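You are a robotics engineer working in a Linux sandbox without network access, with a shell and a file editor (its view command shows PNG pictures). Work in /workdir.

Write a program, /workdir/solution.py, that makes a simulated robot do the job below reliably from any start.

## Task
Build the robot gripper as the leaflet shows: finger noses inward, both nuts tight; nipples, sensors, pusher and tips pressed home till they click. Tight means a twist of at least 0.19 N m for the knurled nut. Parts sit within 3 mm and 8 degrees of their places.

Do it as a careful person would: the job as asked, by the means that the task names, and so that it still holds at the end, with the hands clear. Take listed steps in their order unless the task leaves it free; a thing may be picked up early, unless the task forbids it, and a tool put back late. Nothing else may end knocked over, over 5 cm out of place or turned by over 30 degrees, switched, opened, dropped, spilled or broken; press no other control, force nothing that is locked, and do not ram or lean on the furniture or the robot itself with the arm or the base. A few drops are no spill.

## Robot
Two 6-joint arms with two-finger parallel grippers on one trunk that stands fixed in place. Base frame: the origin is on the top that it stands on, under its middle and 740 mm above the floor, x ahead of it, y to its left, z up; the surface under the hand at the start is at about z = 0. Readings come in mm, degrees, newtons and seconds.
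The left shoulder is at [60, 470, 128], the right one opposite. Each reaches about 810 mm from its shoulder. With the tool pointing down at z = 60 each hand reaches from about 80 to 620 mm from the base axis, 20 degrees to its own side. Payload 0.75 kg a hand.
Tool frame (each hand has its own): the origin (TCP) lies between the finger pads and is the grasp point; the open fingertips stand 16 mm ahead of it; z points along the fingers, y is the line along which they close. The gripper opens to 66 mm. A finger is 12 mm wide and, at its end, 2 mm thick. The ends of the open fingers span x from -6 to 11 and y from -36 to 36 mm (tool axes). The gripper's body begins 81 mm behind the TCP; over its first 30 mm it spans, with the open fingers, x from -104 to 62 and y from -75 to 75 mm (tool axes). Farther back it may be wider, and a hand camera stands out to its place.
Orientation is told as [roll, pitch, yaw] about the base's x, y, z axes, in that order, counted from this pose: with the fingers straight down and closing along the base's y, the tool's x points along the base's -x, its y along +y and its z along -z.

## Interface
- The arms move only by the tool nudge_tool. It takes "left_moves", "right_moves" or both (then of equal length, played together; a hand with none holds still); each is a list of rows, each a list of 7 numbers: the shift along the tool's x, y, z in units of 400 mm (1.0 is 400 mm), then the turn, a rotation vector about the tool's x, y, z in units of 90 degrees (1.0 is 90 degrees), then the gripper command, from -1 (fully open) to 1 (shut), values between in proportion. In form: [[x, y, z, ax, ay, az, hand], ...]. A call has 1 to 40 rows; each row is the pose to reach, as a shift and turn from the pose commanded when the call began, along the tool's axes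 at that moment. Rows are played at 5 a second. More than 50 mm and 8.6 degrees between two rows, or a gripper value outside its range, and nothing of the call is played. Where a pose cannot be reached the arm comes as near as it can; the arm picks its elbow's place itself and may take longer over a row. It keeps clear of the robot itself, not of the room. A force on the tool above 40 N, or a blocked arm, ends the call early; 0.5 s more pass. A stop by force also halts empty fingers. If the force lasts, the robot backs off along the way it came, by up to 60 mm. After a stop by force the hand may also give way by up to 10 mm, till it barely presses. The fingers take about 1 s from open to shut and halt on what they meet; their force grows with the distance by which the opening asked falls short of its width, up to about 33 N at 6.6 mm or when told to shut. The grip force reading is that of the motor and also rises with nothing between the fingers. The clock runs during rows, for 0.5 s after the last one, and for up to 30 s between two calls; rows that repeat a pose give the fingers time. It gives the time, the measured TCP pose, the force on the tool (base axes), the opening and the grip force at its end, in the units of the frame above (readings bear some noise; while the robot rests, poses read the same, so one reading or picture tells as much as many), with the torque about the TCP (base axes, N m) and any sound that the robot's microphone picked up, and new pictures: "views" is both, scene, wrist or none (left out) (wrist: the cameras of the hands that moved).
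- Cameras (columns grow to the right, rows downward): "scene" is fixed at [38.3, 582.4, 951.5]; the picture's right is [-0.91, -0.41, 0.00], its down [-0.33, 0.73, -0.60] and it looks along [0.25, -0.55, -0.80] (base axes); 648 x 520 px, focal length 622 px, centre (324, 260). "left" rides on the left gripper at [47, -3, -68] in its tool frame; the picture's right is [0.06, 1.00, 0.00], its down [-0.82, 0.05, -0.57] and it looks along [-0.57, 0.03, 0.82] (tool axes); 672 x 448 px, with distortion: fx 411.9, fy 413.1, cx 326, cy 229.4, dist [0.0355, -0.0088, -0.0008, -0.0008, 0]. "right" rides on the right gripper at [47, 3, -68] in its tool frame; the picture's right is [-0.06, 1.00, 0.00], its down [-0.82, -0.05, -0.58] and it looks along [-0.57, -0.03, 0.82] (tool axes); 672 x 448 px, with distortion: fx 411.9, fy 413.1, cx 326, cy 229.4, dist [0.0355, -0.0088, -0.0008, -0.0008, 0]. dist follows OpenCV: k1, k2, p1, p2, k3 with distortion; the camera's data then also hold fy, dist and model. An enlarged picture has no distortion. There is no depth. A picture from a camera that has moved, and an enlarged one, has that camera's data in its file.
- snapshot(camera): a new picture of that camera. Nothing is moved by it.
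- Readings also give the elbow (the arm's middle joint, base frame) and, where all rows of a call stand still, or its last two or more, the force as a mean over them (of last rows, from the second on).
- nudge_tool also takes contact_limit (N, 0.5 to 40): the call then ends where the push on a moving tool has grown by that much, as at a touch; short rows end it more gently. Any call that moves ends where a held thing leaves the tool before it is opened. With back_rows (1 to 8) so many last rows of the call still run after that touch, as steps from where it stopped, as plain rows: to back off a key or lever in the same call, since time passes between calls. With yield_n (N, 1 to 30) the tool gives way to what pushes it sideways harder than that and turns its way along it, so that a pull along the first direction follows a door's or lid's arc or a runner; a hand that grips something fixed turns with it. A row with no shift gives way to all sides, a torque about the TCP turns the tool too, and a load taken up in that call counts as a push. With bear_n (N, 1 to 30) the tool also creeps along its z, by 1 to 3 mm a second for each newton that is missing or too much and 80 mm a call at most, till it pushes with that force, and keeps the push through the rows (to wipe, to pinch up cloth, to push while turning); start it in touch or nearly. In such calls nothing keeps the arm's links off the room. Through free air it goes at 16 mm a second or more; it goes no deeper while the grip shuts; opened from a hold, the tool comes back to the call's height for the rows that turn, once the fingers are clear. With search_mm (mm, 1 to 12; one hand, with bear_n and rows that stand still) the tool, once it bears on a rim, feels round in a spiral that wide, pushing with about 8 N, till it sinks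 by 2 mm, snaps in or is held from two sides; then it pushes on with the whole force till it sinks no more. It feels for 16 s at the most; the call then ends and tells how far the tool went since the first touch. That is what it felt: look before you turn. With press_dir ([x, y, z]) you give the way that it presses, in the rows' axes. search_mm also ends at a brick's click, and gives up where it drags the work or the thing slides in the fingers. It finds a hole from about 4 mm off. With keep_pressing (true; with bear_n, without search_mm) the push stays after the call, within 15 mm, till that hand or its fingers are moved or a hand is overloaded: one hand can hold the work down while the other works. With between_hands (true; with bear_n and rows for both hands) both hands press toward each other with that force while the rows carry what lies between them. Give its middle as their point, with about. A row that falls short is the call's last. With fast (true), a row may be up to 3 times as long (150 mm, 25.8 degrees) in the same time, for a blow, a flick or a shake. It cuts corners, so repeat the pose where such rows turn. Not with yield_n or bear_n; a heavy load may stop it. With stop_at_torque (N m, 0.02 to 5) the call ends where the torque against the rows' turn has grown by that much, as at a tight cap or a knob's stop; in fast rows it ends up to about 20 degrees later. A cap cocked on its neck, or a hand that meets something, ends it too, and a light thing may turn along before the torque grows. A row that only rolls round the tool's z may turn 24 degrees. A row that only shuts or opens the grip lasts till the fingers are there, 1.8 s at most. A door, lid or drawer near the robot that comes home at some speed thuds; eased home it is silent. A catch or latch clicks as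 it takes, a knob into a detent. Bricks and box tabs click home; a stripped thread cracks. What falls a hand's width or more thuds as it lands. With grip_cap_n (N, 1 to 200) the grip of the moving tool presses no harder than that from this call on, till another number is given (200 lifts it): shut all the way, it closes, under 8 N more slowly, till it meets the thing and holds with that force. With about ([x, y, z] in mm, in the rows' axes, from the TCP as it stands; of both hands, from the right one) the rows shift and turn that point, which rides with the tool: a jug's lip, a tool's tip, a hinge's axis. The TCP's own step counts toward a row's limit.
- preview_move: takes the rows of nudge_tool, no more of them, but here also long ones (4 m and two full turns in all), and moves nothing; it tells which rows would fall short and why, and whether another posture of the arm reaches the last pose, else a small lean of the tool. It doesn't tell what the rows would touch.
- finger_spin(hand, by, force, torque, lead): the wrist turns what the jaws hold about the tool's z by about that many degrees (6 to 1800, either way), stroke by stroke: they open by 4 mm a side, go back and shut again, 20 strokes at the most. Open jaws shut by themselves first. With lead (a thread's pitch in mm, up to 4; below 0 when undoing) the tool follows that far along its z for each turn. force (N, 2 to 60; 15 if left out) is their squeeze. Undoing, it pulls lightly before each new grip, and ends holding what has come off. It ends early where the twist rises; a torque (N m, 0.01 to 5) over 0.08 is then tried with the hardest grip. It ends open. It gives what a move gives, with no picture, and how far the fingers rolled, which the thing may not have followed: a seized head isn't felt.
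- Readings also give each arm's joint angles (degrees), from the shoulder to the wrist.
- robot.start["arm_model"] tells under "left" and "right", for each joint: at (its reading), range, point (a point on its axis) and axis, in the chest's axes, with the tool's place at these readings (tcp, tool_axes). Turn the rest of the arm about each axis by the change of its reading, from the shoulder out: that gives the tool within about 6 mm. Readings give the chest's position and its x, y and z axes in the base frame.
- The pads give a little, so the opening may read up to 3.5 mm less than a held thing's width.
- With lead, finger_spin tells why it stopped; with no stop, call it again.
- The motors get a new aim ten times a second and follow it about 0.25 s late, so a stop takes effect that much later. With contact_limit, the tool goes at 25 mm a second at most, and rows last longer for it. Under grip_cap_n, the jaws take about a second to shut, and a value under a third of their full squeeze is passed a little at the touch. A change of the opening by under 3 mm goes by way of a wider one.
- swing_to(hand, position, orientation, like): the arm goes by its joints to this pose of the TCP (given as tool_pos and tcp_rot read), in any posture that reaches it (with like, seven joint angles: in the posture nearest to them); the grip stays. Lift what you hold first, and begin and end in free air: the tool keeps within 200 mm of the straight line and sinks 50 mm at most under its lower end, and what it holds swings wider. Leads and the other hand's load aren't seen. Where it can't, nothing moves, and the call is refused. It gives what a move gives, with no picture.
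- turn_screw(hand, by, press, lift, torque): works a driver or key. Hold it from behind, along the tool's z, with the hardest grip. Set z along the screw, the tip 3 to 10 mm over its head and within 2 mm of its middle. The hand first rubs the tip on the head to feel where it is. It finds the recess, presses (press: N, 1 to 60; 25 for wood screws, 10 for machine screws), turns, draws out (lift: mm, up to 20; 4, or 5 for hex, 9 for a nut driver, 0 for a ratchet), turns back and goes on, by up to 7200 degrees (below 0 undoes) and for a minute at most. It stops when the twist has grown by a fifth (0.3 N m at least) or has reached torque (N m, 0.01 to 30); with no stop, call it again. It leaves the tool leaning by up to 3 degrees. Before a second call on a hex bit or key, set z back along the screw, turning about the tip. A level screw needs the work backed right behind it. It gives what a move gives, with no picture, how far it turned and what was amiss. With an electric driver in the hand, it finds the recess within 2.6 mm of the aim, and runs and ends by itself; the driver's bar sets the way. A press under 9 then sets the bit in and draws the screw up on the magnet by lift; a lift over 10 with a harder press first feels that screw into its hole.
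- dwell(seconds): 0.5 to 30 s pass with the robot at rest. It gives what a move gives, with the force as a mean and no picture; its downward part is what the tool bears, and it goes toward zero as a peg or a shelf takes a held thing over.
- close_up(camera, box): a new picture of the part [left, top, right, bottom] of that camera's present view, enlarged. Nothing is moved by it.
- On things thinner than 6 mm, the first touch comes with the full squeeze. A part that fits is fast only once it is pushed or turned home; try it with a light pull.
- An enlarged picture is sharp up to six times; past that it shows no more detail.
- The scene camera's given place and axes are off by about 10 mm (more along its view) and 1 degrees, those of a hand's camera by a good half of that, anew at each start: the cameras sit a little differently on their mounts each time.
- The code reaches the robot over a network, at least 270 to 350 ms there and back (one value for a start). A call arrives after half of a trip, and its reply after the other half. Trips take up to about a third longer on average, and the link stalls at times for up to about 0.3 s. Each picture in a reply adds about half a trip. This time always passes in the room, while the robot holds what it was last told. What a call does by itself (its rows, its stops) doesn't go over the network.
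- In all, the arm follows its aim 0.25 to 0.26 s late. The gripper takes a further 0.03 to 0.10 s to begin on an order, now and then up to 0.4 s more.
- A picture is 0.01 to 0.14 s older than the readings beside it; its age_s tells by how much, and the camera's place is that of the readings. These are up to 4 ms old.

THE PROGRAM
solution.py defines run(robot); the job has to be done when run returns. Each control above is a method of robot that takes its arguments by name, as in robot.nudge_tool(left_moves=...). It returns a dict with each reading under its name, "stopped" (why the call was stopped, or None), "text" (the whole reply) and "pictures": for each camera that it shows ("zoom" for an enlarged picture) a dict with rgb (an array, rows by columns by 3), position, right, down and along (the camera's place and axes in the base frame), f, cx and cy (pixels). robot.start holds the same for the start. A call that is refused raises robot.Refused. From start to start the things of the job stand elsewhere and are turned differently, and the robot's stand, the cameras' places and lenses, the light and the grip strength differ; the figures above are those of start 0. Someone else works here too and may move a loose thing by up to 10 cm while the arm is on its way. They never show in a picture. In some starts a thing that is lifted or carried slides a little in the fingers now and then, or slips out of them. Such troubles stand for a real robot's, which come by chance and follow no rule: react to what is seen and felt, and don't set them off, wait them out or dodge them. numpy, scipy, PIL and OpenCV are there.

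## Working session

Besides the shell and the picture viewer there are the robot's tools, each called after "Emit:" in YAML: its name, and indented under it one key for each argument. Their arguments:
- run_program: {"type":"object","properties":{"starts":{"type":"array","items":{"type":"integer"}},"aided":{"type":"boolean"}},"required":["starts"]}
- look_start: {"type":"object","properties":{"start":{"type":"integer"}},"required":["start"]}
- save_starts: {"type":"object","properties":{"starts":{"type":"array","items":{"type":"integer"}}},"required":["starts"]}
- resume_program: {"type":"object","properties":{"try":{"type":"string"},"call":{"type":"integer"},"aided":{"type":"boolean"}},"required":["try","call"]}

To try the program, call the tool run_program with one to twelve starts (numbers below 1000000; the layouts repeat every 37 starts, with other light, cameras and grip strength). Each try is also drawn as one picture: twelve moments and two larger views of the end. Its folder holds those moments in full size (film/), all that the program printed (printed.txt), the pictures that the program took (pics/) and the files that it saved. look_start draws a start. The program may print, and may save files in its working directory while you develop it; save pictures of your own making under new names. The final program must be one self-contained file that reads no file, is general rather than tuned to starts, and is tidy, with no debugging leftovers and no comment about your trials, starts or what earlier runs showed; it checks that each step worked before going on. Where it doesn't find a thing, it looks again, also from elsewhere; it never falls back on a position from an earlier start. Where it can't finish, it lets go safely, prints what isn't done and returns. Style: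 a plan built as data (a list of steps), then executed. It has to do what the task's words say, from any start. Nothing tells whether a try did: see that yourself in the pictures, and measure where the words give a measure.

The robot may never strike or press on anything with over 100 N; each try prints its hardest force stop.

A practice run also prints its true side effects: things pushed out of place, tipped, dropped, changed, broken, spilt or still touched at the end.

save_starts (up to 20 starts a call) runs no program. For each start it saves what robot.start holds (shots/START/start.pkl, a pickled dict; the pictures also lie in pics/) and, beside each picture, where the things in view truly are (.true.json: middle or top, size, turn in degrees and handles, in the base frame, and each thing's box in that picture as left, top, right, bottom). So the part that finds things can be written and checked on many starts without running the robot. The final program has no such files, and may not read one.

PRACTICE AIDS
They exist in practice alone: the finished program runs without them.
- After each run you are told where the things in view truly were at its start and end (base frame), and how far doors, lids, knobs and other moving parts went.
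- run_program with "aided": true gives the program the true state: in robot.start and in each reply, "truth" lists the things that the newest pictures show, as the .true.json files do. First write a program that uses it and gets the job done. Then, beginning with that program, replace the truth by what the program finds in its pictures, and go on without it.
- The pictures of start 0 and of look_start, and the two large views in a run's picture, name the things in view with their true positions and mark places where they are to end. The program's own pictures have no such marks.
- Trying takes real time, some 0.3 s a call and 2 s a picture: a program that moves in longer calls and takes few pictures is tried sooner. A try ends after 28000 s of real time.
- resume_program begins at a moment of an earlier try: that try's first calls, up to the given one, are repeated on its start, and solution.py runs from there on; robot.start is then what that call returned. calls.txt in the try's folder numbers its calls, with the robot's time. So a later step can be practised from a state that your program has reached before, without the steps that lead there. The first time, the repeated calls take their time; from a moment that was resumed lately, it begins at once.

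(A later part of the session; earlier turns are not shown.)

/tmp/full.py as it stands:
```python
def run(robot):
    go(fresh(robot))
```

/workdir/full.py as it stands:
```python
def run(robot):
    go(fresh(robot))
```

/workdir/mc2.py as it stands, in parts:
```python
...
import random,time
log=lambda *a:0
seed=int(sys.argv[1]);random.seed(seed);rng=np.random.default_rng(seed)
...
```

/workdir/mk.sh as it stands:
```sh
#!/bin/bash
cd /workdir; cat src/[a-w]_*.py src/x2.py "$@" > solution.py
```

```bash
cd /workdir && sed -i 's/^log=lambda \*a:0/import dev;dev.log=lambda *a:0/' mc2.py; grep -h BAD /tmp/mc1.txt /tmp/mc2.txt | cut -c1-160; grep -h "^OK" /tmp/mc2.txt | awk '{print $(NF-1)}' | sort -n | tail -5
```

```text
BAD cover 0 [383. 167.] -27 0 [] gap 17 flange 6 runs/056_start43/s458.pkl
BAD cover 0 [392. 151.] -14 0 [] gap 10 flange 6 runs/056_start43/s458.pkl
BAD sensor 90 [396.  -1.] 110 0 [] gap 6 flange 64 runs/053_start51/s72.pkl
BAD sensor 90 [ 642. -274.] -130 0 [] gap 8 finger 24 runs/046_start18/s80.pkl
14
14
14
16
24
```

```bash
cd /workdir
./mk.sh full.py && python3 fin.py
```

```text
lines 2193 unused []
undefined set()
long []
```

Emit:
run_program:
  starts: [53,55,56,57,58,59,60,62,63,74]
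  aided: true

```text
start 53: the program ran to its end; ended at 1818 s after 906 calls; force stops 0; side effects: none; picture: runs/057_start53/film.png
truly, at the start (base frame, mm): gripper flange middle [255.0, 161.0, 37.0], turned 111.0 degrees; dowel pin middle [422.0, -250.0, 15.0], turned 99.0 degrees; orange cushion ring middle [458.0, -129.0, 5.0], turned 138.0 degrees; yellow housing middle [447.0, 98.0, 12.0], turned -86.0 degrees; piston middle [378.0, 20.0, 24.0], turned -145.0 degrees; blue guide plate middle [280.0, 437.0, 7.0], turned -124.0 degrees; jaw slide middle [327.0, -196.0, 18.0], turned -154.0 degrees; jaw slide middle [145.0, -149.0, 18.0], turned 133.0 degrees; black cover plate middle [411.0, 372.0, 5.0], turned 87.0 degrees; gripper finger middle [438.0, -76.0, 24.0], turned -152.0 degrees; gripper finger middle [536.0, -160.0, 24.0], turned 85.0 degrees; brass hose nipple middle [250.0, -334.0, 17.0], turned 124.0 degrees; brass hose nipple middle [323.0, -6.0, 17.0], turned -81.0 degrees; green sensor middle [246.0, -245.0, 18.0], turned 0.0 degrees; green sensor middle [403.0, -28.0, 18.0], turned 126.0 degrees; knurled nut middle [319.0, -247.0, 9.0], turned 10.0 degrees
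truly, at the end (base frame, mm): gripper flange middle [251.0, 167.0, 37.0], turned 110.0 degrees; yellow housing middle [231.0, 159.0, 26.0], turned -70.0 degrees; blue guide plate middle [230.0, 160.0, 45.0], turned 110.0 degrees; jaw slide middle [219.0, 191.0, 60.0], turned -70.0 degrees; black cover plate middle [231.0, 160.0, 56.0], turned 110.0 degrees; gripper finger middle [240.0, 134.0, 86.0], turned 110.0 degrees; gripper finger middle [221.0, 187.0, 86.0], turned -70.0 degrees; brass hose nipple middle [274.0, 198.0, 21.0], turned -130.0 degrees; brass hose nipple middle [289.0, 158.0, 21.0], turned 170.0 degrees; green sensor middle [260.0, 237.0, 22.0], turned 81.0 degrees; green sensor middle [303.0, 119.0, 22.0], turned 125.0 degrees; knurled nut middle [205.0, 229.0, 70.0], turned 94.0 degrees; knurled nut middle [256.0, 90.0, 70.0], turned 141.0 degrees; white pusher middle [231.0, 159.0, 72.0], turned -17.0 degrees; red finger tip middle [237.0, 141.0, 112.0], turned -94.0 degrees; red finger tip middle [223.0, 180.0, 112.0], turned -105.0 degrees
tighten nut: twist of 0.35 N m
tighten nut: twist of 0.31 N m

start 55: the program ran to its end; ended at 1630 s after 836 calls; force stops 0; side effects: none; picture: runs/057_start55/film.png
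truly, at the start (base frame, mm): gripper flange middle [303.0, -1.0, 37.0], turned -93.0 degrees; dowel pin middle [613.0, -380.0, 15.0], turned -152.0 degrees; dowel pin middle [189.0, -151.0, 15.0], turned 9.0 degrees; orange cushion ring middle [122.0, -71.0, 5.0], turned -88.0 degrees; yellow housing middle [488.0, 393.0, 12.0], turned -139.0 degrees; piston middle [248.0, -427.0, 24.0], turned 80.0 degrees; blue guide plate middle [351.0, 208.0, 7.0], turned -64.0 degrees; jaw slide middle [202.0, 119.0, 18.0], turned -140.0 degrees; jaw slide middle [414.0, -233.0, 18.0], turned -2.0 degrees; black cover plate middle [470.0, 155.0, 5.0], turned 96.0 degrees; gripper finger middle [629.0, -315.0, 24.0], turned 159.0 degrees; gripper finger middle [472.0, -136.0, 24.0], turned 140.0 degrees; brass hose nipple middle [387.0, -110.0, 17.0], turned 53.0 degrees; brass hose nipple middle [327.0, -404.0, 17.0], turned -3.0 degrees; green sensor middle [549.0, -280.0, 18.0], turned -99.0 degrees; green sensor middle [395.0, 75.0, 18.0], turned 44.0 degrees
truly, at the end (base frame, mm): gripper flange middle [299.0, -2.0, 37.0], turned -94.0 degrees; yellow housing middle [321.0, -3.0, 26.0], turned -94.0 degrees; blue guide plate middle [321.0, -3.0, 45.0], turned 86.0 degrees; jaw slide middle [324.0, 30.0, 60.0], turned -94.0 degrees; black cover plate middle [322.0, -4.0, 56.0], turned 87.0 degrees; gripper finger middle [319.0, -31.0, 86.0], turned 86.0 degrees; gripper finger middle [324.0, 26.0, 86.0], turned -93.0 degrees; brass hose nipple middle [266.0, -21.0, 21.0], turned -34.0 degrees; brass hose nipple middle [269.0, 21.0, 21.0], turned 26.0 degrees; green sensor middle [264.0, -63.0, 22.0], turned -160.0 degrees; green sensor middle [271.0, 63.0, 22.0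], turned 53.0 degrees; knurled nut middle [317.0, -77.0, 70.0], turned 165.0 degrees; knurled nut middle [326.0, 71.0, 70.0], turned -95.0 degrees; white pusher middle [321.0, -3.0, 72.0], turned -24.0 degrees; red finger tip middle [323.0, 19.0, 112.0], turned 68.0 degrees; red finger tip middle [319.0, -24.0, 112.0], turned -163.0 degrees
mount nipple: the nipple is not where it was
tighten nut: twist of 0.32 N m
tighten nut: twist of 0.30 N m

start 56: the program ran to its end; ended at 2689 s after 1449 calls; force stops 0; side effects: none; picture: runs/057_start56/film.png
truly, at the start (base frame, mm): gripper flange middle [248.0, 95.0, 37.0], turned -92.0 degrees; dowel pin middle [326.0, 224.0, 15.0], turned -102.0 degrees; dowel pin middle [416.0, -255.0, 15.0], turned 9.0 degrees; orange cushion ring middle [83.0, -94.0, 5.0], turned 15.0 degrees; yellow housing middle [98.0, 306.0, 12.0], turned 40.0 degrees; piston middle [93.0, -16.0, 24.0], turned -175.0 degrees; blue guide plate middle [263.0, 294.0, 7.0], turned 103.0 degrees; jaw slide middle [133.0, 97.0, 18.0], turned 3.0 degrees; jaw slide middle [345.0, -87.0, 18.0], turned -169.0 degrees; black cover plate middle [366.0, 341.0, 5.0], turned -96.0 degrees; gripper finger middle [121.0, 167.0, 24.0], turned 166.0 degrees; gripper finger middle [292.0, -55.0, 24.0], turned -79.0 degrees; brass hose nipple middle [249.0, -226.0, 17.0], turned 12.0 degrees; brass hose nipple middle [340.0, -282.0, 17.0], turned 103.0 degrees; green sensor middle [332.0, 168.0, 18.0], turned -4.0 degrees; green sensor middle [169.0, 158.0, 18.0], turned 165.0 degrees
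truly, at the end (base frame, mm): gripper flange middle [248.0, 96.0, 37.0], turned -92.0 degrees; yellow housing middle [270.0, 96.0, 26.0], turned 88.0 degrees; piston middle [270.0, 96.0, 48.0], turned -103.0 degrees; blue guide plate middle [270.0, 96.0, 45.0], turned 88.0 degrees; jaw slide middle [271.0, 128.0, 60.0], turned 88.0 degrees; jaw slide middle [269.0, 62.0, 60.0], turned -92.0 degrees; black cover plate middle [270.0, 96.0, 57.0], turned -92.0 degrees; gripper finger middle [121.0, 167.0, 24.0], turned 166.0 degrees; gripper finger middle [292.0, -55.0, 24.0], turned -79.0 degrees; brass hose nipple middle [217.0, 118.0, 21.0], turned -92.0 degrees; brass hose nipple middle [215.0, 76.0, 21.0], turned 148.0 degrees; green sensor middle [214.0, 34.0, 22.0], turned -6.0 degrees; green sensor middle [218.0, 160.0, 22.0], turned 142.0 degrees; knurled nut middle [356.0, -141.0, 9.0], turned 101.0 degrees; knurled nut middle [343.0, 89.0, 9.0], turned 136.0 degrees; white pusher middle [366.0, -352.0, 8.0], turned 130.0 degrees
mount cover: the part slipped out of the fingers
mount pusher: the pusher does not go in
mount pusher: the pusher does not go in
mount pusher: the pusher does not go in
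mount pusher: the pusher does not go in
mount pusher: the pusher does not go in
mount pusher: the pusher does not go in
mount pusher: the pusher does not go in
mount pusher: the pusher does not go in
mount pusher: the pusher does not go in
mount pusher: the pusher does not go in
mount pusher: the pusher does not go in
mount pusher: the pusher does not go in

start 57: the program ran to its end; ended at 1774 s after 875 calls; force stops 0; side effects: none; picture: runs/057_start57/film.png
truly, at the start (base frame, mm): gripper flange middle [364.0, 112.0, 37.0], turned -92.0 degrees; dowel pin middle [199.0, -24.0, 15.0], turned 34.0 degrees; dowel pin middle [326.0, -169.0, 15.0], turned 116.0 degrees; orange cushion ring middle [194.0, -274.0, 5.0], turned -70.0 degrees; yellow housing middle [152.0, 198.0, 12.0], turned -60.0 degrees; piston middle [428.0, -136.0, 24.0], turned -106.0 degrees; blue guide plate middle [292.0, 334.0, 7.0], turned 110.0 degrees; jaw slide middle [492.0, 169.0, 18.0], turned 39.0 degrees; jaw slide middle [134.0, -164.0, 18.0], turned -44.0 degrees; black cover plate middle [445.0, 431.0, 5.0], turned 104.0 degrees; gripper finger middle [505.0, -237.0, 24.0], turned -165.0 degrees; gripper finger middle [211.0, 61.0, 24.0], turned -156.0 degrees; brass hose nipple middle [155.0, 26.0, 17.0], turned 144.0 degrees; brass hose nipple middle [270.0, -204.0, 17.0], turned -148.0 degrees; green sensor middle [358.0, -316.0, 18.0], turned 20.0 degrees; green sensor middle [477.0, -79.0, 18.0], turned 125.0 degrees
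truly, at the end (base frame, mm): gripper flange middle [360.0, 116.0, 37.0], turned -91.0 degrees; yellow housing middle [381.0, 115.0, 26.0], turned -91.0 degrees; blue guide plate middle [381.0, 116.0, 45.0], turned 89.0 degrees; black cover plate middle [382.0, 115.0, 56.0], turned 89.0 degrees; gripper finger middle [381.0, 88.0, 86.0], turned 89.0 degrees; gripper finger middle [381.0, 145.0, 86.0], turned -91.0 degrees; brass hose nipple middle [328.0, 137.0, 21.0], turned -138.0 degrees; brass hose nipple middle [327.0, 95.0, 21.0], turned -91.0 degrees; green sensor middle [327.0, 53.0, 22.0], turned -41.0 degrees; green sensor middle [328.0, 179.0, 22.0], turned -163.0 degrees; knurled nut middle [383.0, 189.0, 70.0], turned -32.0 degrees; knurled nut middle [381.0, 41.0, 70.0], turned -112.0 degrees; white pusher middle [381.0, 115.0, 72.0], turned 7.0 degrees; red finger tip middle [381.0, 138.0, 112.0], turned 58.0 degrees; red finger tip middle [381.0, 95.0, 112.0], turned 175.0 degrees; pin holder middle [290.0, -95.0, 8.0], turned -90.0 degrees
tighten nut: twist of 0.33 N m
tighten nut: twist of 0.37 N m

start 58: the program ran to its end; ended at 1572 s after 766 calls; force stops 0; side effects: none; picture: runs/057_start58/film.png
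truly, at the start (base frame, mm): gripper flange middle [359.0, 124.0, 37.0], turned -85.0 degrees; dowel pin middle [268.0, 108.0, 15.0], turned -132.0 degrees; dowel pin middle [250.0, -6.0, 15.0], turned 21.0 degrees; orange cushion ring middle [454.0, -134.0, 5.0], turned -134.0 degrees; yellow housing middle [146.0, 220.0, 12.0], turned 112.0 degrees; piston middle [346.0, -215.0, 24.0], turned -6.0 degrees; blue guide plate middle [324.0, 378.0, 7.0], turned -126.0 degrees; jaw slide middle [236.0, 215.0, 18.0], turned -173.0 degrees; jaw slide middle [225.0, 63.0, 18.0], turned -40.0 degrees; black cover plate middle [455.0, 355.0, 5.0], turned -90.0 degrees; gripper finger middle [296.0, -284.0, 24.0], turned 33.0 degrees; gripper finger middle [89.0, -68.0, 24.0], turned -128.0 degrees; brass hose nipple middle [509.0, -53.0, 17.0], turned 111.0 degrees; brass hose nipple middle [291.0, 256.0, 17.0], turned 74.0 degrees; green sensor middle [453.0, -227.0, 18.0], turned 115.0 degrees; green sensor middle [368.0, -126.0, 18.0], turned 66.0 degrees
truly, at the end (base frame, mm): gripper flange middle [353.0, 129.0, 37.0], turned -85.0 degrees; yellow housing middle [376.0, 130.0, 26.0], turned 95.0 degrees; piston middle [376.0, 131.0, 48.0], turned 66.0 degrees; blue guide plate middle [375.0, 132.0, 45.0], turned 95.0 degrees; jaw slide middle [378.0, 99.0, 60.0], turned -85.0 degrees; black cover plate middle [375.0, 132.0, 56.0], turned -85.0 degrees; gripper finger middle [378.0, 104.0, 86.0], turned 95.0 degrees; gripper finger middle [374.0, 160.0, 86.0], turned -85.0 degrees; brass hose nipple middle [323.0, 106.0, 21.0], turned -146.0 degrees; brass hose nipple middle [320.0, 147.0, 21.0], turned 35.0 degrees; green sensor middle [327.0, 64.0, 22.0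], turned -162.0 degrees; green sensor middle [316.0, 189.0, 22.0], turned 159.0 degrees; knurled nut middle [381.0, 57.0, 70.0], turned -35.0 degrees; knurled nut middle [369.0, 205.0, 70.0], turned -141.0 degrees; white pusher middle [376.0, 131.0, 72.0], turned 104.0 degrees; red finger tip middle [374.0, 153.0, 112.0], turned 21.0 degrees
tighten nut: twist of 0.33 N m
tighten nut: twist of 0.35 N m

start 59: the program ran to its end; ended at 1591 s after 918 calls; force stops 0; side effects: none; picture: runs/057_start59/film.png
truly, at the start (base frame, mm): gripper flange middle [289.0, 25.0, 37.0], turned -82.0 degrees; dowel pin middle [194.0, 84.0, 15.0], turned -64.0 degrees; dowel pin middle [307.0, -194.0, 15.0], turned -84.0 degrees; orange cushion ring middle [183.0, -385.0, 5.0], turned 62.0 degrees; yellow housing middle [290.0, 231.0, 12.0], turned 72.0 degrees; piston middle [428.0, 108.0, 24.0], turned -149.0 degrees; blue guide plate middle [146.0, 275.0, 7.0], turned 76.0 degrees; jaw slide middle [273.0, -490.0, 18.0], turned -151.0 degrees; jaw slide middle [135.0, 22.0, 18.0], turned -132.0 degrees; black cover plate middle [441.0, 294.0, 5.0], turned -84.0 degrees; gripper finger middle [474.0, -213.0, 24.0], turned 170.0 degrees; gripper finger middle [301.0, -318.0, 24.0], turned 24.0 degrees; brass hose nipple middle [142.0, -36.0, 17.0], turned -12.0 degrees; brass hose nipple middle [394.0, -347.0, 17.0], turned 89.0 degrees; green sensor middle [548.0, -175.0, 18.0], turned -121.0 degrees; green sensor middle [464.0, -360.0, 18.0], turned -79.0 degrees
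truly, at the end (base frame, mm): gripper flange middle [284.0, 22.0, 37.0], turned -84.0 degrees; yellow housing middle [306.0, 25.0, 26.0], turned 96.0 degrees; blue guide plate middle [306.0, 25.0, 45.0], turned 96.0 degrees; jaw slide middle [303.0, 58.0, 60.0], turned -84.0 degrees; black cover plate middle [305.0, 24.0, 56.0], turned -84.0 degrees; gripper finger middle [304.0, 53.0, 86.0], turned -84.0 degrees; gripper finger middle [308.0, -4.0, 86.0], turned 96.0 degrees; brass hose nipple middle [250.0, 40.0, 21.0], turned 15.0 degrees; brass hose nipple middle [254.0, -2.0, 21.0], turned 156.0 degrees; green sensor middle [246.0, 82.0, 22.0], turned -149.0 degrees; green sensor middle [258.0, -44.0, 22.0], turned -61.0 degrees; knurled nut middle [299.0, 98.0, 70.0], turned 110.0 degrees; knurled nut middle [313.0, -49.0, 70.0], turned 9.0 degrees; white pusher middle [306.0, 25.0, 72.0], turned -59.0 degrees; red finger tip middle [307.0, 4.0, 112.0], turned -118.0 degrees; red finger tip middle [304.0, 46.0, 112.0], turned -84.0 degrees
mount housing: the part slipped out of the fingers
tighten nut: twist of 0.31 N m
tighten nut: twist of 0.31 N m

start 60: the program ran to its end; ended at 1617 s after 830 calls; force stops 0; side effects: none; picture: runs/057_start60/film.png
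truly, at the start (base frame, mm): gripper flange middle [351.0, -86.0, 37.0], turned 171.0 degrees; dowel pin middle [262.0, 29.0, 15.0], turned -4.0 degrees; dowel pin middle [433.0, -452.0, 15.0], turned 120.0 degrees; orange cushion ring middle [384.0, -192.0, 5.0], turned 149.0 degrees; yellow housing middle [161.0, 171.0, 12.0], turned -177.0 degrees; piston middle [106.0, -148.0, 24.0], turned 147.0 degrees; blue guide plate middle [312.0, 276.0, 7.0], turned 97.0 degrees; jaw slide middle [446.0, -220.0, 18.0], turned -126.0 degrees; jaw slide middle [12.0, -295.0, 18.0], turned -80.0 degrees; black cover plate middle [393.0, 172.0, 5.0], turned -94.0 degrees; gripper finger middle [284.0, 90.0, 24.0], turned 42.0 degrees; gripper finger middle [349.0, -280.0, 24.0], turned -113.0 degrees; brass hose nipple middle [156.0, -239.0, 17.0], turned -175.0 degrees; brass hose nipple middle [219.0, -53.0, 17.0], turned 26.0 degrees; green sensor middle [257.0, -415.0, 18.0], turned 36.0 degrees; green sensor middle [213.0, -126.0, 18.0], turned -135.0 degrees
truly, at the end (base frame, mm): gripper flange middle [345.0, -97.0, 37.0], turned 170.0 degrees; yellow housing middle [340.0, -119.0, 26.0], turned -11.0 degrees; blue guide plate middle [341.0, -118.0, 45.0], turned -11.0 degrees; black cover plate middle [341.0, -119.0, 56.0], turned 169.0 degrees; gripper finger middle [312.0, -112.0, 86.0], turned -11.0 degrees; gripper finger middle [368.0, -124.0, 86.0], turned 169.0 degrees; brass hose nipple middle [330.0, -61.0, 21.0], turned 169.0 degrees; brass hose nipple middle [371.0, -69.0, 21.0], turned 110.0 degrees; green sensor middle [289.0, -54.0, 22.0], turned 83.0 degrees; green sensor middle [413.0, -77.0, 22.0], turned -134.0 degrees; knurled nut middle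 [414.0, -132.0, 70.0], turned -96.0 degrees; knurled nut middle [268.0, -105.0, 70.0], turned -117.0 degrees; white pusher middle [340.0, -118.0, 72.0], turned -45.0 degrees; red finger tip middle [361.0, -123.0, 112.0], turned 126.0 degrees; red finger tip middle [319.0, -114.0, 112.0], turned -78.0 degrees; pin holder middle [240.0, -245.0, 8.0], turned -90.0 degrees
mount housing: the housing is not where it was
tighten nut: twist of 0.33 N m
tighten nut: twist of 0.33 N m

start 62: the program ran to its end; ended at 1922 s after 977 calls; force stops 0; side effects: none; picture: runs/057_start62/film.png
truly, at the start (base frame, mm): gripper flange middle [256.0, 169.0, 37.0], turned -178.0 degrees; dowel pin middle [361.0, -427.0, 15.0], turned 149.0 degrees; orange cushion ring middle [132.0, -98.0, 5.0], turned -1.0 degrees; yellow housing middle [58.0, 282.0, 12.0], turned 4.0 degrees; piston middle [468.0, -454.0, 24.0], turned -31.0 degrees; blue guide plate middle [287.0, 365.0, 7.0], turned -112.0 degrees; jaw slide middle [439.0, -43.0, 18.0], turned 33.0 degrees; jaw slide middle [202.0, -22.0, 18.0], turned 52.0 degrees; black cover plate middle [461.0, 208.0, 5.0], turned 96.0 degrees; gripper finger middle [328.0, -38.0, 24.0], turned 48.0 degrees; gripper finger middle [371.0, 27.0, 24.0], turned 134.0 degrees; brass hose nipple middle [230.0, -83.0, 17.0], turned -34.0 degrees; brass hose nipple middle [338.0, -139.0, 17.0], turned -60.0 degrees; green sensor middle [117.0, 60.0, 18.0], turned 139.0 degrees; green sensor middle [266.0, 76.0, 18.0], turned 78.0 degrees; knurled nut middle [298.0, -389.0, 9.0], turned 95.0 degrees
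truly, at the end (base frame, mm): gripper flange middle [249.0, 183.0, 37.0], turned -179.0 degrees; yellow housing middle [250.0, 161.0, 26.0], turned -179.0 degrees; piston middle [250.0, 161.0, 48.0], turned 46.0 degrees; blue guide plate middle [249.0, 162.0, 45.0], turned 1.0 degrees; jaw slide middle [216.0, 161.0, 60.0], turned -179.0 degrees; black cover plate middle [249.0, 162.0, 56.0], turned -179.0 degrees; gripper finger middle [221.0, 161.0, 86.0], turned 1.0 degrees; gripper finger middle [277.0, 163.0, 86.0], turned -179.0 degrees; brass hose nipple middle [270.0, 215.0, 21.0], turned 1.0 degrees; brass hose nipple middle [228.0, 214.0, 21.0], turned -128.0 degrees; green sensor middle [186.0, 214.0, 22.0], turned -163.0 degrees; green sensor middle [312.0, 216.0, 22.0], turned 91.0 degrees; knurled nut middle [175.0, 160.0, 70.0], turned 156.0 degrees; knurled nut middle [323.0, 162.0, 70.0], turned -45.0 degrees; white pusher middle [250.0, 161.0, 72.0], turned 11.0 degrees; red finger tip middle [228.0, 161.0, 112.0], turned -172.0 degrees
mount piston: the piston is not where it was
mount slide: the part slipped out of the fingers
tighten nut: twist of 0.30 N m
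tighten nut: twist of 0.26 N m

start 63: the program ran to its end; ended at 1872 s after 977 calls; force stops 0; side effects: none; picture: runs/057_start63/film.png
truly, at the start (base frame, mm): gripper flange middle [352.0, 97.0, 37.0], turned -98.0 degrees; dowel pin middle [205.0, -355.0, 15.0], turned 81.0 degrees; dowel pin middle [301.0, -330.0, 15.0], turned -121.0 degrees; orange cushion ring middle [178.0, 79.0, 5.0], turned 124.0 degrees; yellow housing middle [121.0, 192.0, 12.0], turned 153.0 degrees; piston middle [490.0, 87.0, 24.0], turned 109.0 degrees; blue guide plate middle [307.0, 394.0, 7.0], turned -74.0 degrees; jaw slide middle [298.0, -231.0, 18.0], turned -93.0 degrees; jaw slide middle [173.0, -265.0, 18.0], turned 49.0 degrees; black cover plate middle [412.0, 345.0, 5.0], turned -78.0 degrees; gripper finger middle [454.0, -223.0, 24.0], turned 69.0 degrees; gripper finger middle [488.0, -85.0, 24.0], turned -25.0 degrees; brass hose nipple middle [255.0, 141.0, 17.0], turned 84.0 degrees; brass hose nipple middle [386.0, -42.0, 17.0], turned -29.0 degrees; green sensor middle [446.0, 97.0, 18.0], turned 164.0 degrees; green sensor middle [222.0, 54.0, 18.0], turned 113.0 degrees
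truly, at the end (base frame, mm): gripper flange middle [345.0, 103.0, 37.0], turned -99.0 degrees; yellow housing middle [366.0, 100.0, 26.0], turned 81.0 degrees; piston middle [367.0, 100.0, 48.0], turned 102.0 degrees; blue guide plate middle [366.0, 100.0, 45.0], turned -99.0 degrees; black cover plate middle [366.0, 100.0, 56.0], turned -99.0 degrees; gripper finger middle [362.0, 73.0, 86.0], turned 81.0 degrees; gripper finger middle [370.0, 129.0, 86.0], turned -100.0 degrees; brass hose nipple middle [317.0, 129.0, 21.0], turned 81.0 degrees; brass hose nipple middle [310.0, 88.0, 21.0], turned -40.0 degrees; green sensor middle [323.0, 171.0, 22.0], turned 165.0 degrees; green sensor middle [303.0, 46.0, 22.0], turned 135.0 degrees; knurled nut middle [378.0, 173.0, 70.0], turned -129.0 degrees; knurled nut middle [355.0, 27.0, 70.0], turned -59.0 degrees; white pusher middle [367.0, 100.0, 72.0], turned -17.0 degrees; red finger tip middle [363.0, 80.0, 112.0], turned 57.0 degrees; red finger tip middle [369.0, 122.0, 112.0], turned 61.0 degrees
mount housing: the housing is not where it was
tighten nut: twist of 0.32 N m
tighten nut: twist of 0.30 N m

start 74: the program ran to its end; ended at 1241 s after 449 calls; force stops 0; side effects: none; picture: runs/057_start74/film.png
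truly, at the start (base frame, mm): gripper flange middle [291.0, -17.0, 37.0], turned -85.0 degrees; dowel pin middle [92.0, -277.0, 15.0], turned 12.0 degrees; dowel pin middle [209.0, -358.0, 15.0], turned -7.0 degrees; orange cushion ring middle [195.0, 31.0, 5.0], turned -171.0 degrees; yellow housing middle [135.0, 272.0, 12.0], turned -56.0 degrees; piston middle [160.0, -273.0, 24.0], turned -125.0 degrees; blue guide plate middle [211.0, 133.0, 7.0], turned 179.0 degrees; jaw slide middle [388.0, -42.0, 18.0], turned 88.0 degrees; jaw slide middle [347.0, -255.0, 18.0], turned 56.0 degrees; black cover plate middle [407.0, 275.0, 5.0], turned 91.0 degrees; gripper finger middle [405.0, -142.0, 24.0], turned -8.0 degrees; gripper finger middle [346.0, -335.0, 24.0], turned -47.0 degrees; brass hose nipple middle [394.0, -422.0, 17.0], turned -169.0 degrees; brass hose nipple middle [388.0, 28.0, 17.0], turned 100.0 degrees; green sensor middle [323.0, -199.0, 18.0], turned -150.0 degrees; green sensor middle [281.0, -395.0, 18.0], turned -42.0 degrees
truly, at the end (base frame, mm): gripper flange middle [291.0, -17.0, 37.0], turned -85.0 degrees; dowel pin middle [309.0, 27.0, 18.0], turned 76.0 degrees; dowel pin middle [316.0, -57.0, 18.0], turned 57.0 degrees; orange cushion ring middle [312.0, -15.0, 19.0], turned -119.0 degrees; yellow housing middle [135.0, 272.0, 12.0], turned -56.0 degrees; piston middle [160.0, -273.0, 24.0], turned -125.0 degrees; blue guide plate middle [211.0, 133.0, 7.0], turned 179.0 degrees; jaw slide middle [388.0, -42.0, 18.0], turned 88.0 degrees; jaw slide middle [347.0, -255.0, 18.0], turned 56.0 degrees; black cover plate middle [407.0, 275.0, 5.0], turned 91.0 degrees; gripper finger middle [405.0, -142.0, 24.0], turned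 -8.0 degrees; gripper finger middle [346.0, -335.0, 24.0], turned -47.0 degrees; brass hose nipple middle [261.0, -41.0, 21.0], turned -85.0 degrees; brass hose nipple middle [257.0, 1.0, 21.0], turned 95.0 degrees; green sensor middle [254.0, 43.0, 22.0], turned -131.0 degrees; green sensor middle [265.0, -82.0, 22.0], turned -20.0 degrees
mount housing: no housing is there to be taken
mount housing: no housing is there to be taken
mount housing: no housing is there to be taken
mount housing: the flange is not to be seen
mount housing: no housing is there to be taken
```

```bash
cd /workdir && sed -n '/STEP 14 /,/STEP 15 mount pusher try [4-9]/p' runs/057_start56/log.txt | cut -c1-170 | head -110
```

```text
=== STEP 14 mount cover try 1 call 594 t 769.2
## 594 cover 0 [370. 339.] left direct cost 3.4 lean 0 joints [-23. 10. 121. 0. 49. 73.] [-61. 20. 94. 0. 66. 31.]
598 seen cover 0.91 0.89 315 [ 0.78 0.88 0.74 -0.02 -0.04 0.25]
600 l at part miss [ 0.3 0.7 -1. ] [-0.2 -0.1 -0.1] F [0.1, -1.9, 3.6] open 60.1
601 l shut miss [-0.2 0.7 -1.1] [-0.2 0.1 -0.3] F [0.4, -1.3, 5.4] open 45.4
!! 602 the part slipped out of the fingers [369.83 339.44 58.75] 787.6
=== STEP 14 mount cover try 2 call 602 t 787.6
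606 TRUTH odd cover [367. 342. 5.] yaw -96.0 tilt 0
612 looked round [] [('cover', array([371., 340.]), 0), ('flange', array([249., 94.]), 0)]
## 612 cover 0 [371. 340.] left direct cost 3.4 lean 0 joints [-23. 10. 121. 0. 49. 73.] [-61. 20. 94. 0. 66. 31.]
614 seen cover 0.9 0.89 318 [ 0.97 1.29 0.9 -0.03 -0.01 0.08]
616 l at part miss [ 0.6 -0.4 0.2] [-0.1 0. 0.3] F [1.6, -0.6, 2.7] open 59.6
617 l shut miss [-0.3 -0.3 -0.7] [-0.1 0.1 0.4] F [0.3, -1.4, 5.0] open 45.4
618 held 0.9 432 [ 0.5 0.01 0.6 -0.05 0.12 0.1 ]
621 held 0.9 432 [ 0.04 -0. 0.01 0.03 -0.02 0. ]
621 stack 0.75 0.71 348 [ 1.08 1.08 0.88 0.07 0.1 -0.1 ]
623 held 0.88 431 [ 0.03 -0.01 -0.02 0.04 0.01 -0.01]
623 stack 0.92 0.9 64 [-0.59 0.64 -0.06 0.04 0.02 0.32]
624 held 0.86 431 [ 0.01 0. 0. -0.02 0. -0.01]
624 stack 0.92 0.89 160 [-0.72 -0.16 -0.35 0.14 0.07 0.1 ]
625 l level 7 miss [ 0.4 -1.5 0.6] [ 0.2 -0.4 -0.1] F [0.8, -1.0, 1.7] open 45.4
626 l level 3 miss [ 0.1 -0.5 0.1] [ 0.2 -0.4 -0. ] F [0.9, 0.4, 1.8] open 45.4
627 l level -4 miss [-0.2 -0.3 0.3] [ 0.2 -0.4 -0. ] F [1.6, -1.6, 1.4] open 45.4
628 l down miss [-0.3 0.6 9.2] [ 0. -0.5 0. ] F [1.1, -1.7, 1.6] open 45.4
629 l down miss [-0.1 0. 0. ] [ 0.1 -0.4 0. ] F [2.7, -1.3, 7.4] open 45.4
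630 l pressed 3 miss [-0.1 0. 0. ] [ 0. -0.5 0. ] F [2.8, -5.3, 10.1] open 45.4
630 held 0.77 429 [ 0.29 -0. -0.01 0.06 0.13 -0.01]
SEATED 0 [-0.1 0.3 0.02]
632 l open pos [272.2 90.3 67.8] F [1.2, -2.8, -0.8] open 62.5
633 stack 0.77 0.7 866 [ 0.37 -0.02 -0.26 0.37 -0.11 0.1 ]
633 seated cover 0.89 285 [ 0.05 0. 0.02 0.1 0.04 -0.07]
TRUE cover [-0.8 -0. 0.6] 0 0.0 flange [248.0, 95.0, 37.0] -92.0
=== STEP 15 mount pusher try 1 call 633 t 844.9
## 633 pusher 180 [ 331. -224.] right [ 374. -336.] cost 14.5 lean 44 joints [25. 34. 94. 30. 86. 35.] [ -3. 21. 120. 50. 67. -119.]
637 seen pusher 0.63 0.56 71 [ 1.14 1.34 -0.12 -0. 0.01 0.03]
639 r at part miss [-0. 0.8 0.4] [-0.1 -0.6 -0.2] F [1.7, 0.3, 2.4] open 32.2
640 r shut miss [-0.3 0.4 -0.2] [-0.2 -0.6 -0. ] F [-0.3, -0.8, 3.2] open 16.9
641 held 0.67 66 [ 0.22 -0.01 0.69 -0.45 0.62 0. ]
644 held 0.71 68 [ 0.22 0.12 0.58 0.26 -0.82 -0. ]
646 r on table miss [-1.6 1.2 1.7] [0.1 0. 0.7] F [0.5, -1.8, 9.1] open 16.9
647 r on table miss [-1.6 1.3 1.9] [0. 0.4 0.4] F [-5.5, -1.1, 10.8] open 16.9
648 r on table miss [-1.5 1.3 1.8] [0. 0.4 0.4] F [-6.1, -2.1, 11.8] open 16.9
650 r open pos [ 372.6 -341.8 22.4] F [-7.2, -1.7, 9.1] open 32.2
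651 seen pusher 0.56 0.44 132 [ 2.39 0.06 0.07 -0. 0.02 1.97]
=== STEP 15 mount pusher try 2 call 651 t 882.3
## 651 pusher 90 [ 374. -334.] right [ 362. -348.] cost 5.9 lean 44 joints [ 43. 29. 103. -32. 82. -35.] [ 49. 14. 131. -59. 57. 138.]
654 seen pusher 0.52 0.5 89 [ 0.45 0.82 0.08 -0. -0. -0.32]
656 r at part miss [-0.9 0.4 0.7] [-0. -0. 0.2] F [0.5, 1.8, 2.5] open 31.9
657 r shut miss [-0.9 0.1 0.4] [-0. -0.1 0.1] F [0.4, 1.6, 2.5] open 15.8
658 held 0.48 79 [-0.48 -0.04 -0.07 -0.32 1.32 -0. ] SLID 0.53 76 [-4.7 -0.13 -1.39 0.1 8.73 -0.07]
661 held 0.63 78 [ 0.16 -0.16 -0.48 -0.33 -0.93 -0. ]
663 r on table miss [ 1.2 -1.5 2. ] [ 0.1 0.1 -0.5] F [-1.7, 0.8, 10.2] open 15.8
664 r on table miss [ 1.7 -1.4 1.9] [-0.1 0.1 -0.3] F [-2.5, -0.5, 11.8] open 15.8
665 r on table miss [ 2.3 -1.2 1.9] [-0.2 0.2 0.1] F [-2.4, 0.2, 12.1] open 15.8
667 r open pos [ 360. -344. 20.8] F [1.6, 1.3, 0.2] open 32.8
668 seen pusher 0.59 0.46 145 [ 5.32 0.72 0.92 -0.04 0.06 0. ]
=== STEP 15 mount pusher try 3 call 668 t 916.0
## 668 pusher 0 [ 366. -351.] right direct cost 5.2 lean 20 joints [ 33. 12. 120. -23. 56. 122.] [69. 39. 60. 2. 60. -5.]
671 seen pusher 0.68 0.66 109 [-1.59 0.06 0.72 0. -0.02 -0.18]
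673 r at part miss [-0.8 -0.2 -0.5] [-0.2 0.2 -0.1] F [-0.2, -0.8, 3.5] open 32.8
674 r shut miss [-0.6 -0.6 -0.7] [-0.4 0.2 -0.2] F [-2.3, -2.2, 2.5] open 16.9
675 held 0.61 81 [ 0.26 -0.23 0.18 0.85 1.1 -0. ]
678 held 0.6 80 [-0.38 0.29 -0.29 0.41 0.39 -0. ]
678 stack 0.7 0.66 643 [ 0.31 -1.88 0.38 0.12 -0.06 -0.75]
678 base 0.77 73 [ 0.01 0.08 0. -0.25 0.01 0. ]
679 held 0.55 80 [-0.26 0.07 0.11 0.07 0.3 -0. ]
679 stack 0.6 0.58 1047 [-0.76 0.14 -0.18 0.07 0.18 0.56]
679 base 0.86 81 [ 0.18 0.46 0.03 -0.28 -0.4 0. ]
680 r level 7 miss [-0.3 0. -0.4] [-0.3 0.2 -0.1] F [1.7, 3.5, 3.0] open 16.9
681 r level 3 miss [-0.1 -0. 0.7] [-0.4 -0. 0. ] F [0.8, 0.5, 2.8] open 16.9
682 r level -4 miss [1. 2.8 5.3] [ 0.5 -0.4 0. ] F [3.3, 6.7, 9.9] open 16.9
683 r recentred miss [ 0.5 1.7 -0.7] [ 0.4 -0.3 -0.1] F [1.6, 3.9, 6.2] open 16.9
684 r rubbed miss [-0.9 2.5 1. ] [ 0.4 -0.7 0.3] F [0.2, 0.8, 8.7] open 16.9
NOT SEATED [-0.93 2.46 8.95]
686 held 0.6 80 [ 0.22 -0.05 -0.11 -0.05 -0.18 -0. ]
686 stack 0.65 0.63 907 [ 0.36 0.34 0.17 -0. -0.06 -0.33]
686 base 0.79 76 [-0.05 0.12 -0. -0.58 0.08 -0. ]
687 held 0.6 80 [-0.23 0.06 0.11 -0.01 0.12 0. ]
687 stack 0.61 0.59 1019 [-0.46 -0.13 -0.1 -0.17 0.34 0.48]
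687 base 0.87 81 [ 0.34 0.55 0.07 -0.46 0.07 -0. ]
688 r level 7 miss [-1.4 -0.5 -2.9] [-0.3 0. -0.1] F [1.3, 4.0, 1.6] open 16.9
689 r level 3 miss [ 0.4 -0.7 -0. ] [-0.4 -0.5 0. ] F [1.6, 3.8, 3.5] open 16.9
690 r level -4 miss [1.2 1.8 5.2] [ 0.5 -0.7 -0.5] F [2.1, 5.5, 6.6] open 16.9
691 r recentred miss [ 0.5 0.5 -0.9] [ 0.3 -0.6 -0.3] F [-0.9, -2.4, 3.0] open 16.9
692 r rubbed miss [-1.3 2.5 1. ] [ 0.4 -0.8 -0.2] F [3.4, 5.9, 8.1] open 16.9
NOT SEATED [-1.25 2.5 9.02]
694 held 0.61 80 [ 0.2 -0.04 -0.08 0.03 -0.11 -0. ]
694 stack 0.68 0.66 904 [ 0.49 0.05 0.09 -0.03 -0.07 -0.36]
694 base 0.79 74 [-0.07 0.31 0. -0.45 0.25 0. ]
695 held 0.58 80 [-0.2 0.05 0.1 -0.06 0.13 0. ]
695 stack 0.62 0.58 1015 [-0.29 -0.46 -0.08 -0.22 0.19 0.07]
695 base 0.87 81 [ 0.64 0.74 0.05 -0.4 0. 0. ]
696 r level 7 miss [ 0.7 -0.8 0. ] [-0.5 -0.5 -0.4] F [0.4, 0.4, 3.8] open 16.9
697 r level 3 miss [ 0.2 -0.4 0.5] [-0.3 -0.6 -0.3] F [1.4, 1.5, 3.8] open 16.9
698 r level -4 miss [0.7 2.1 5.2] [ 0.4 -0.8 -0.1] F [2.4, 6.7, 10.0] open 16.9
699 r recentred miss [-0.1 1.5 -0.8] [ 0.3 -0.5 -0.2] F [1.5, 2.5, 6.0] open 16.9
700 r rubbed miss [-1. 1.3 1. ] [-0. -0.7 0.4] F [-0.7, -4.2, 7.0] open 16.9
NOT SEATED [-0.96 1.27 8.95]
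702 held 0.59 80 [ 0.15 -0.03 -0.09 0.11 0.01 -0. ]
702 stack 0.74 0.72 858 [ 0.51 0.59 0.35 0.1 -0.01 -0.15]
702 base 0.74 53 [-0.15 0.36 -0.01 -0.27 0.48 -0. ]
703 held 0.61 80 [-0.19 0.03 0.11 -0.15 0.27 0. ]
703 stack 0.62 0.58 1025 [-0.76 -0.38 0.03 -0.1 0.37 0.49]
703 base 0.86 81 [ 0.49 0.47 0.02 -0.46 -0.07 0. ]
704 r level 7 miss [-0.5 -0.3 -0.7] [-0.5 -0.5 -0.4] F [1.6, 3.9, 2.9] open 16.9
705 r level 3 miss [-1.3 -1.2 -0.7] [-0.6 -0.5 -0.4] F [1.5, 2.9, 2.6] open 16.9
706 r level -4 miss [-0.3 1.6 5.1] [ 0.2 -1.2 -0.2] F [1.6, 5.3, 9.9] open 16.9
707 r rubbed miss [1.3 1.1 0.9] [ 0.5 -0.3 0.3] F [1.3, 3.7, 7.7] open 16.9
NOT SEATED [1.29 1.09 8.91]
709 held 0.62 80 [ 0.12 -0.02 -0.06 -0.04 -0.2 -0. ]
```

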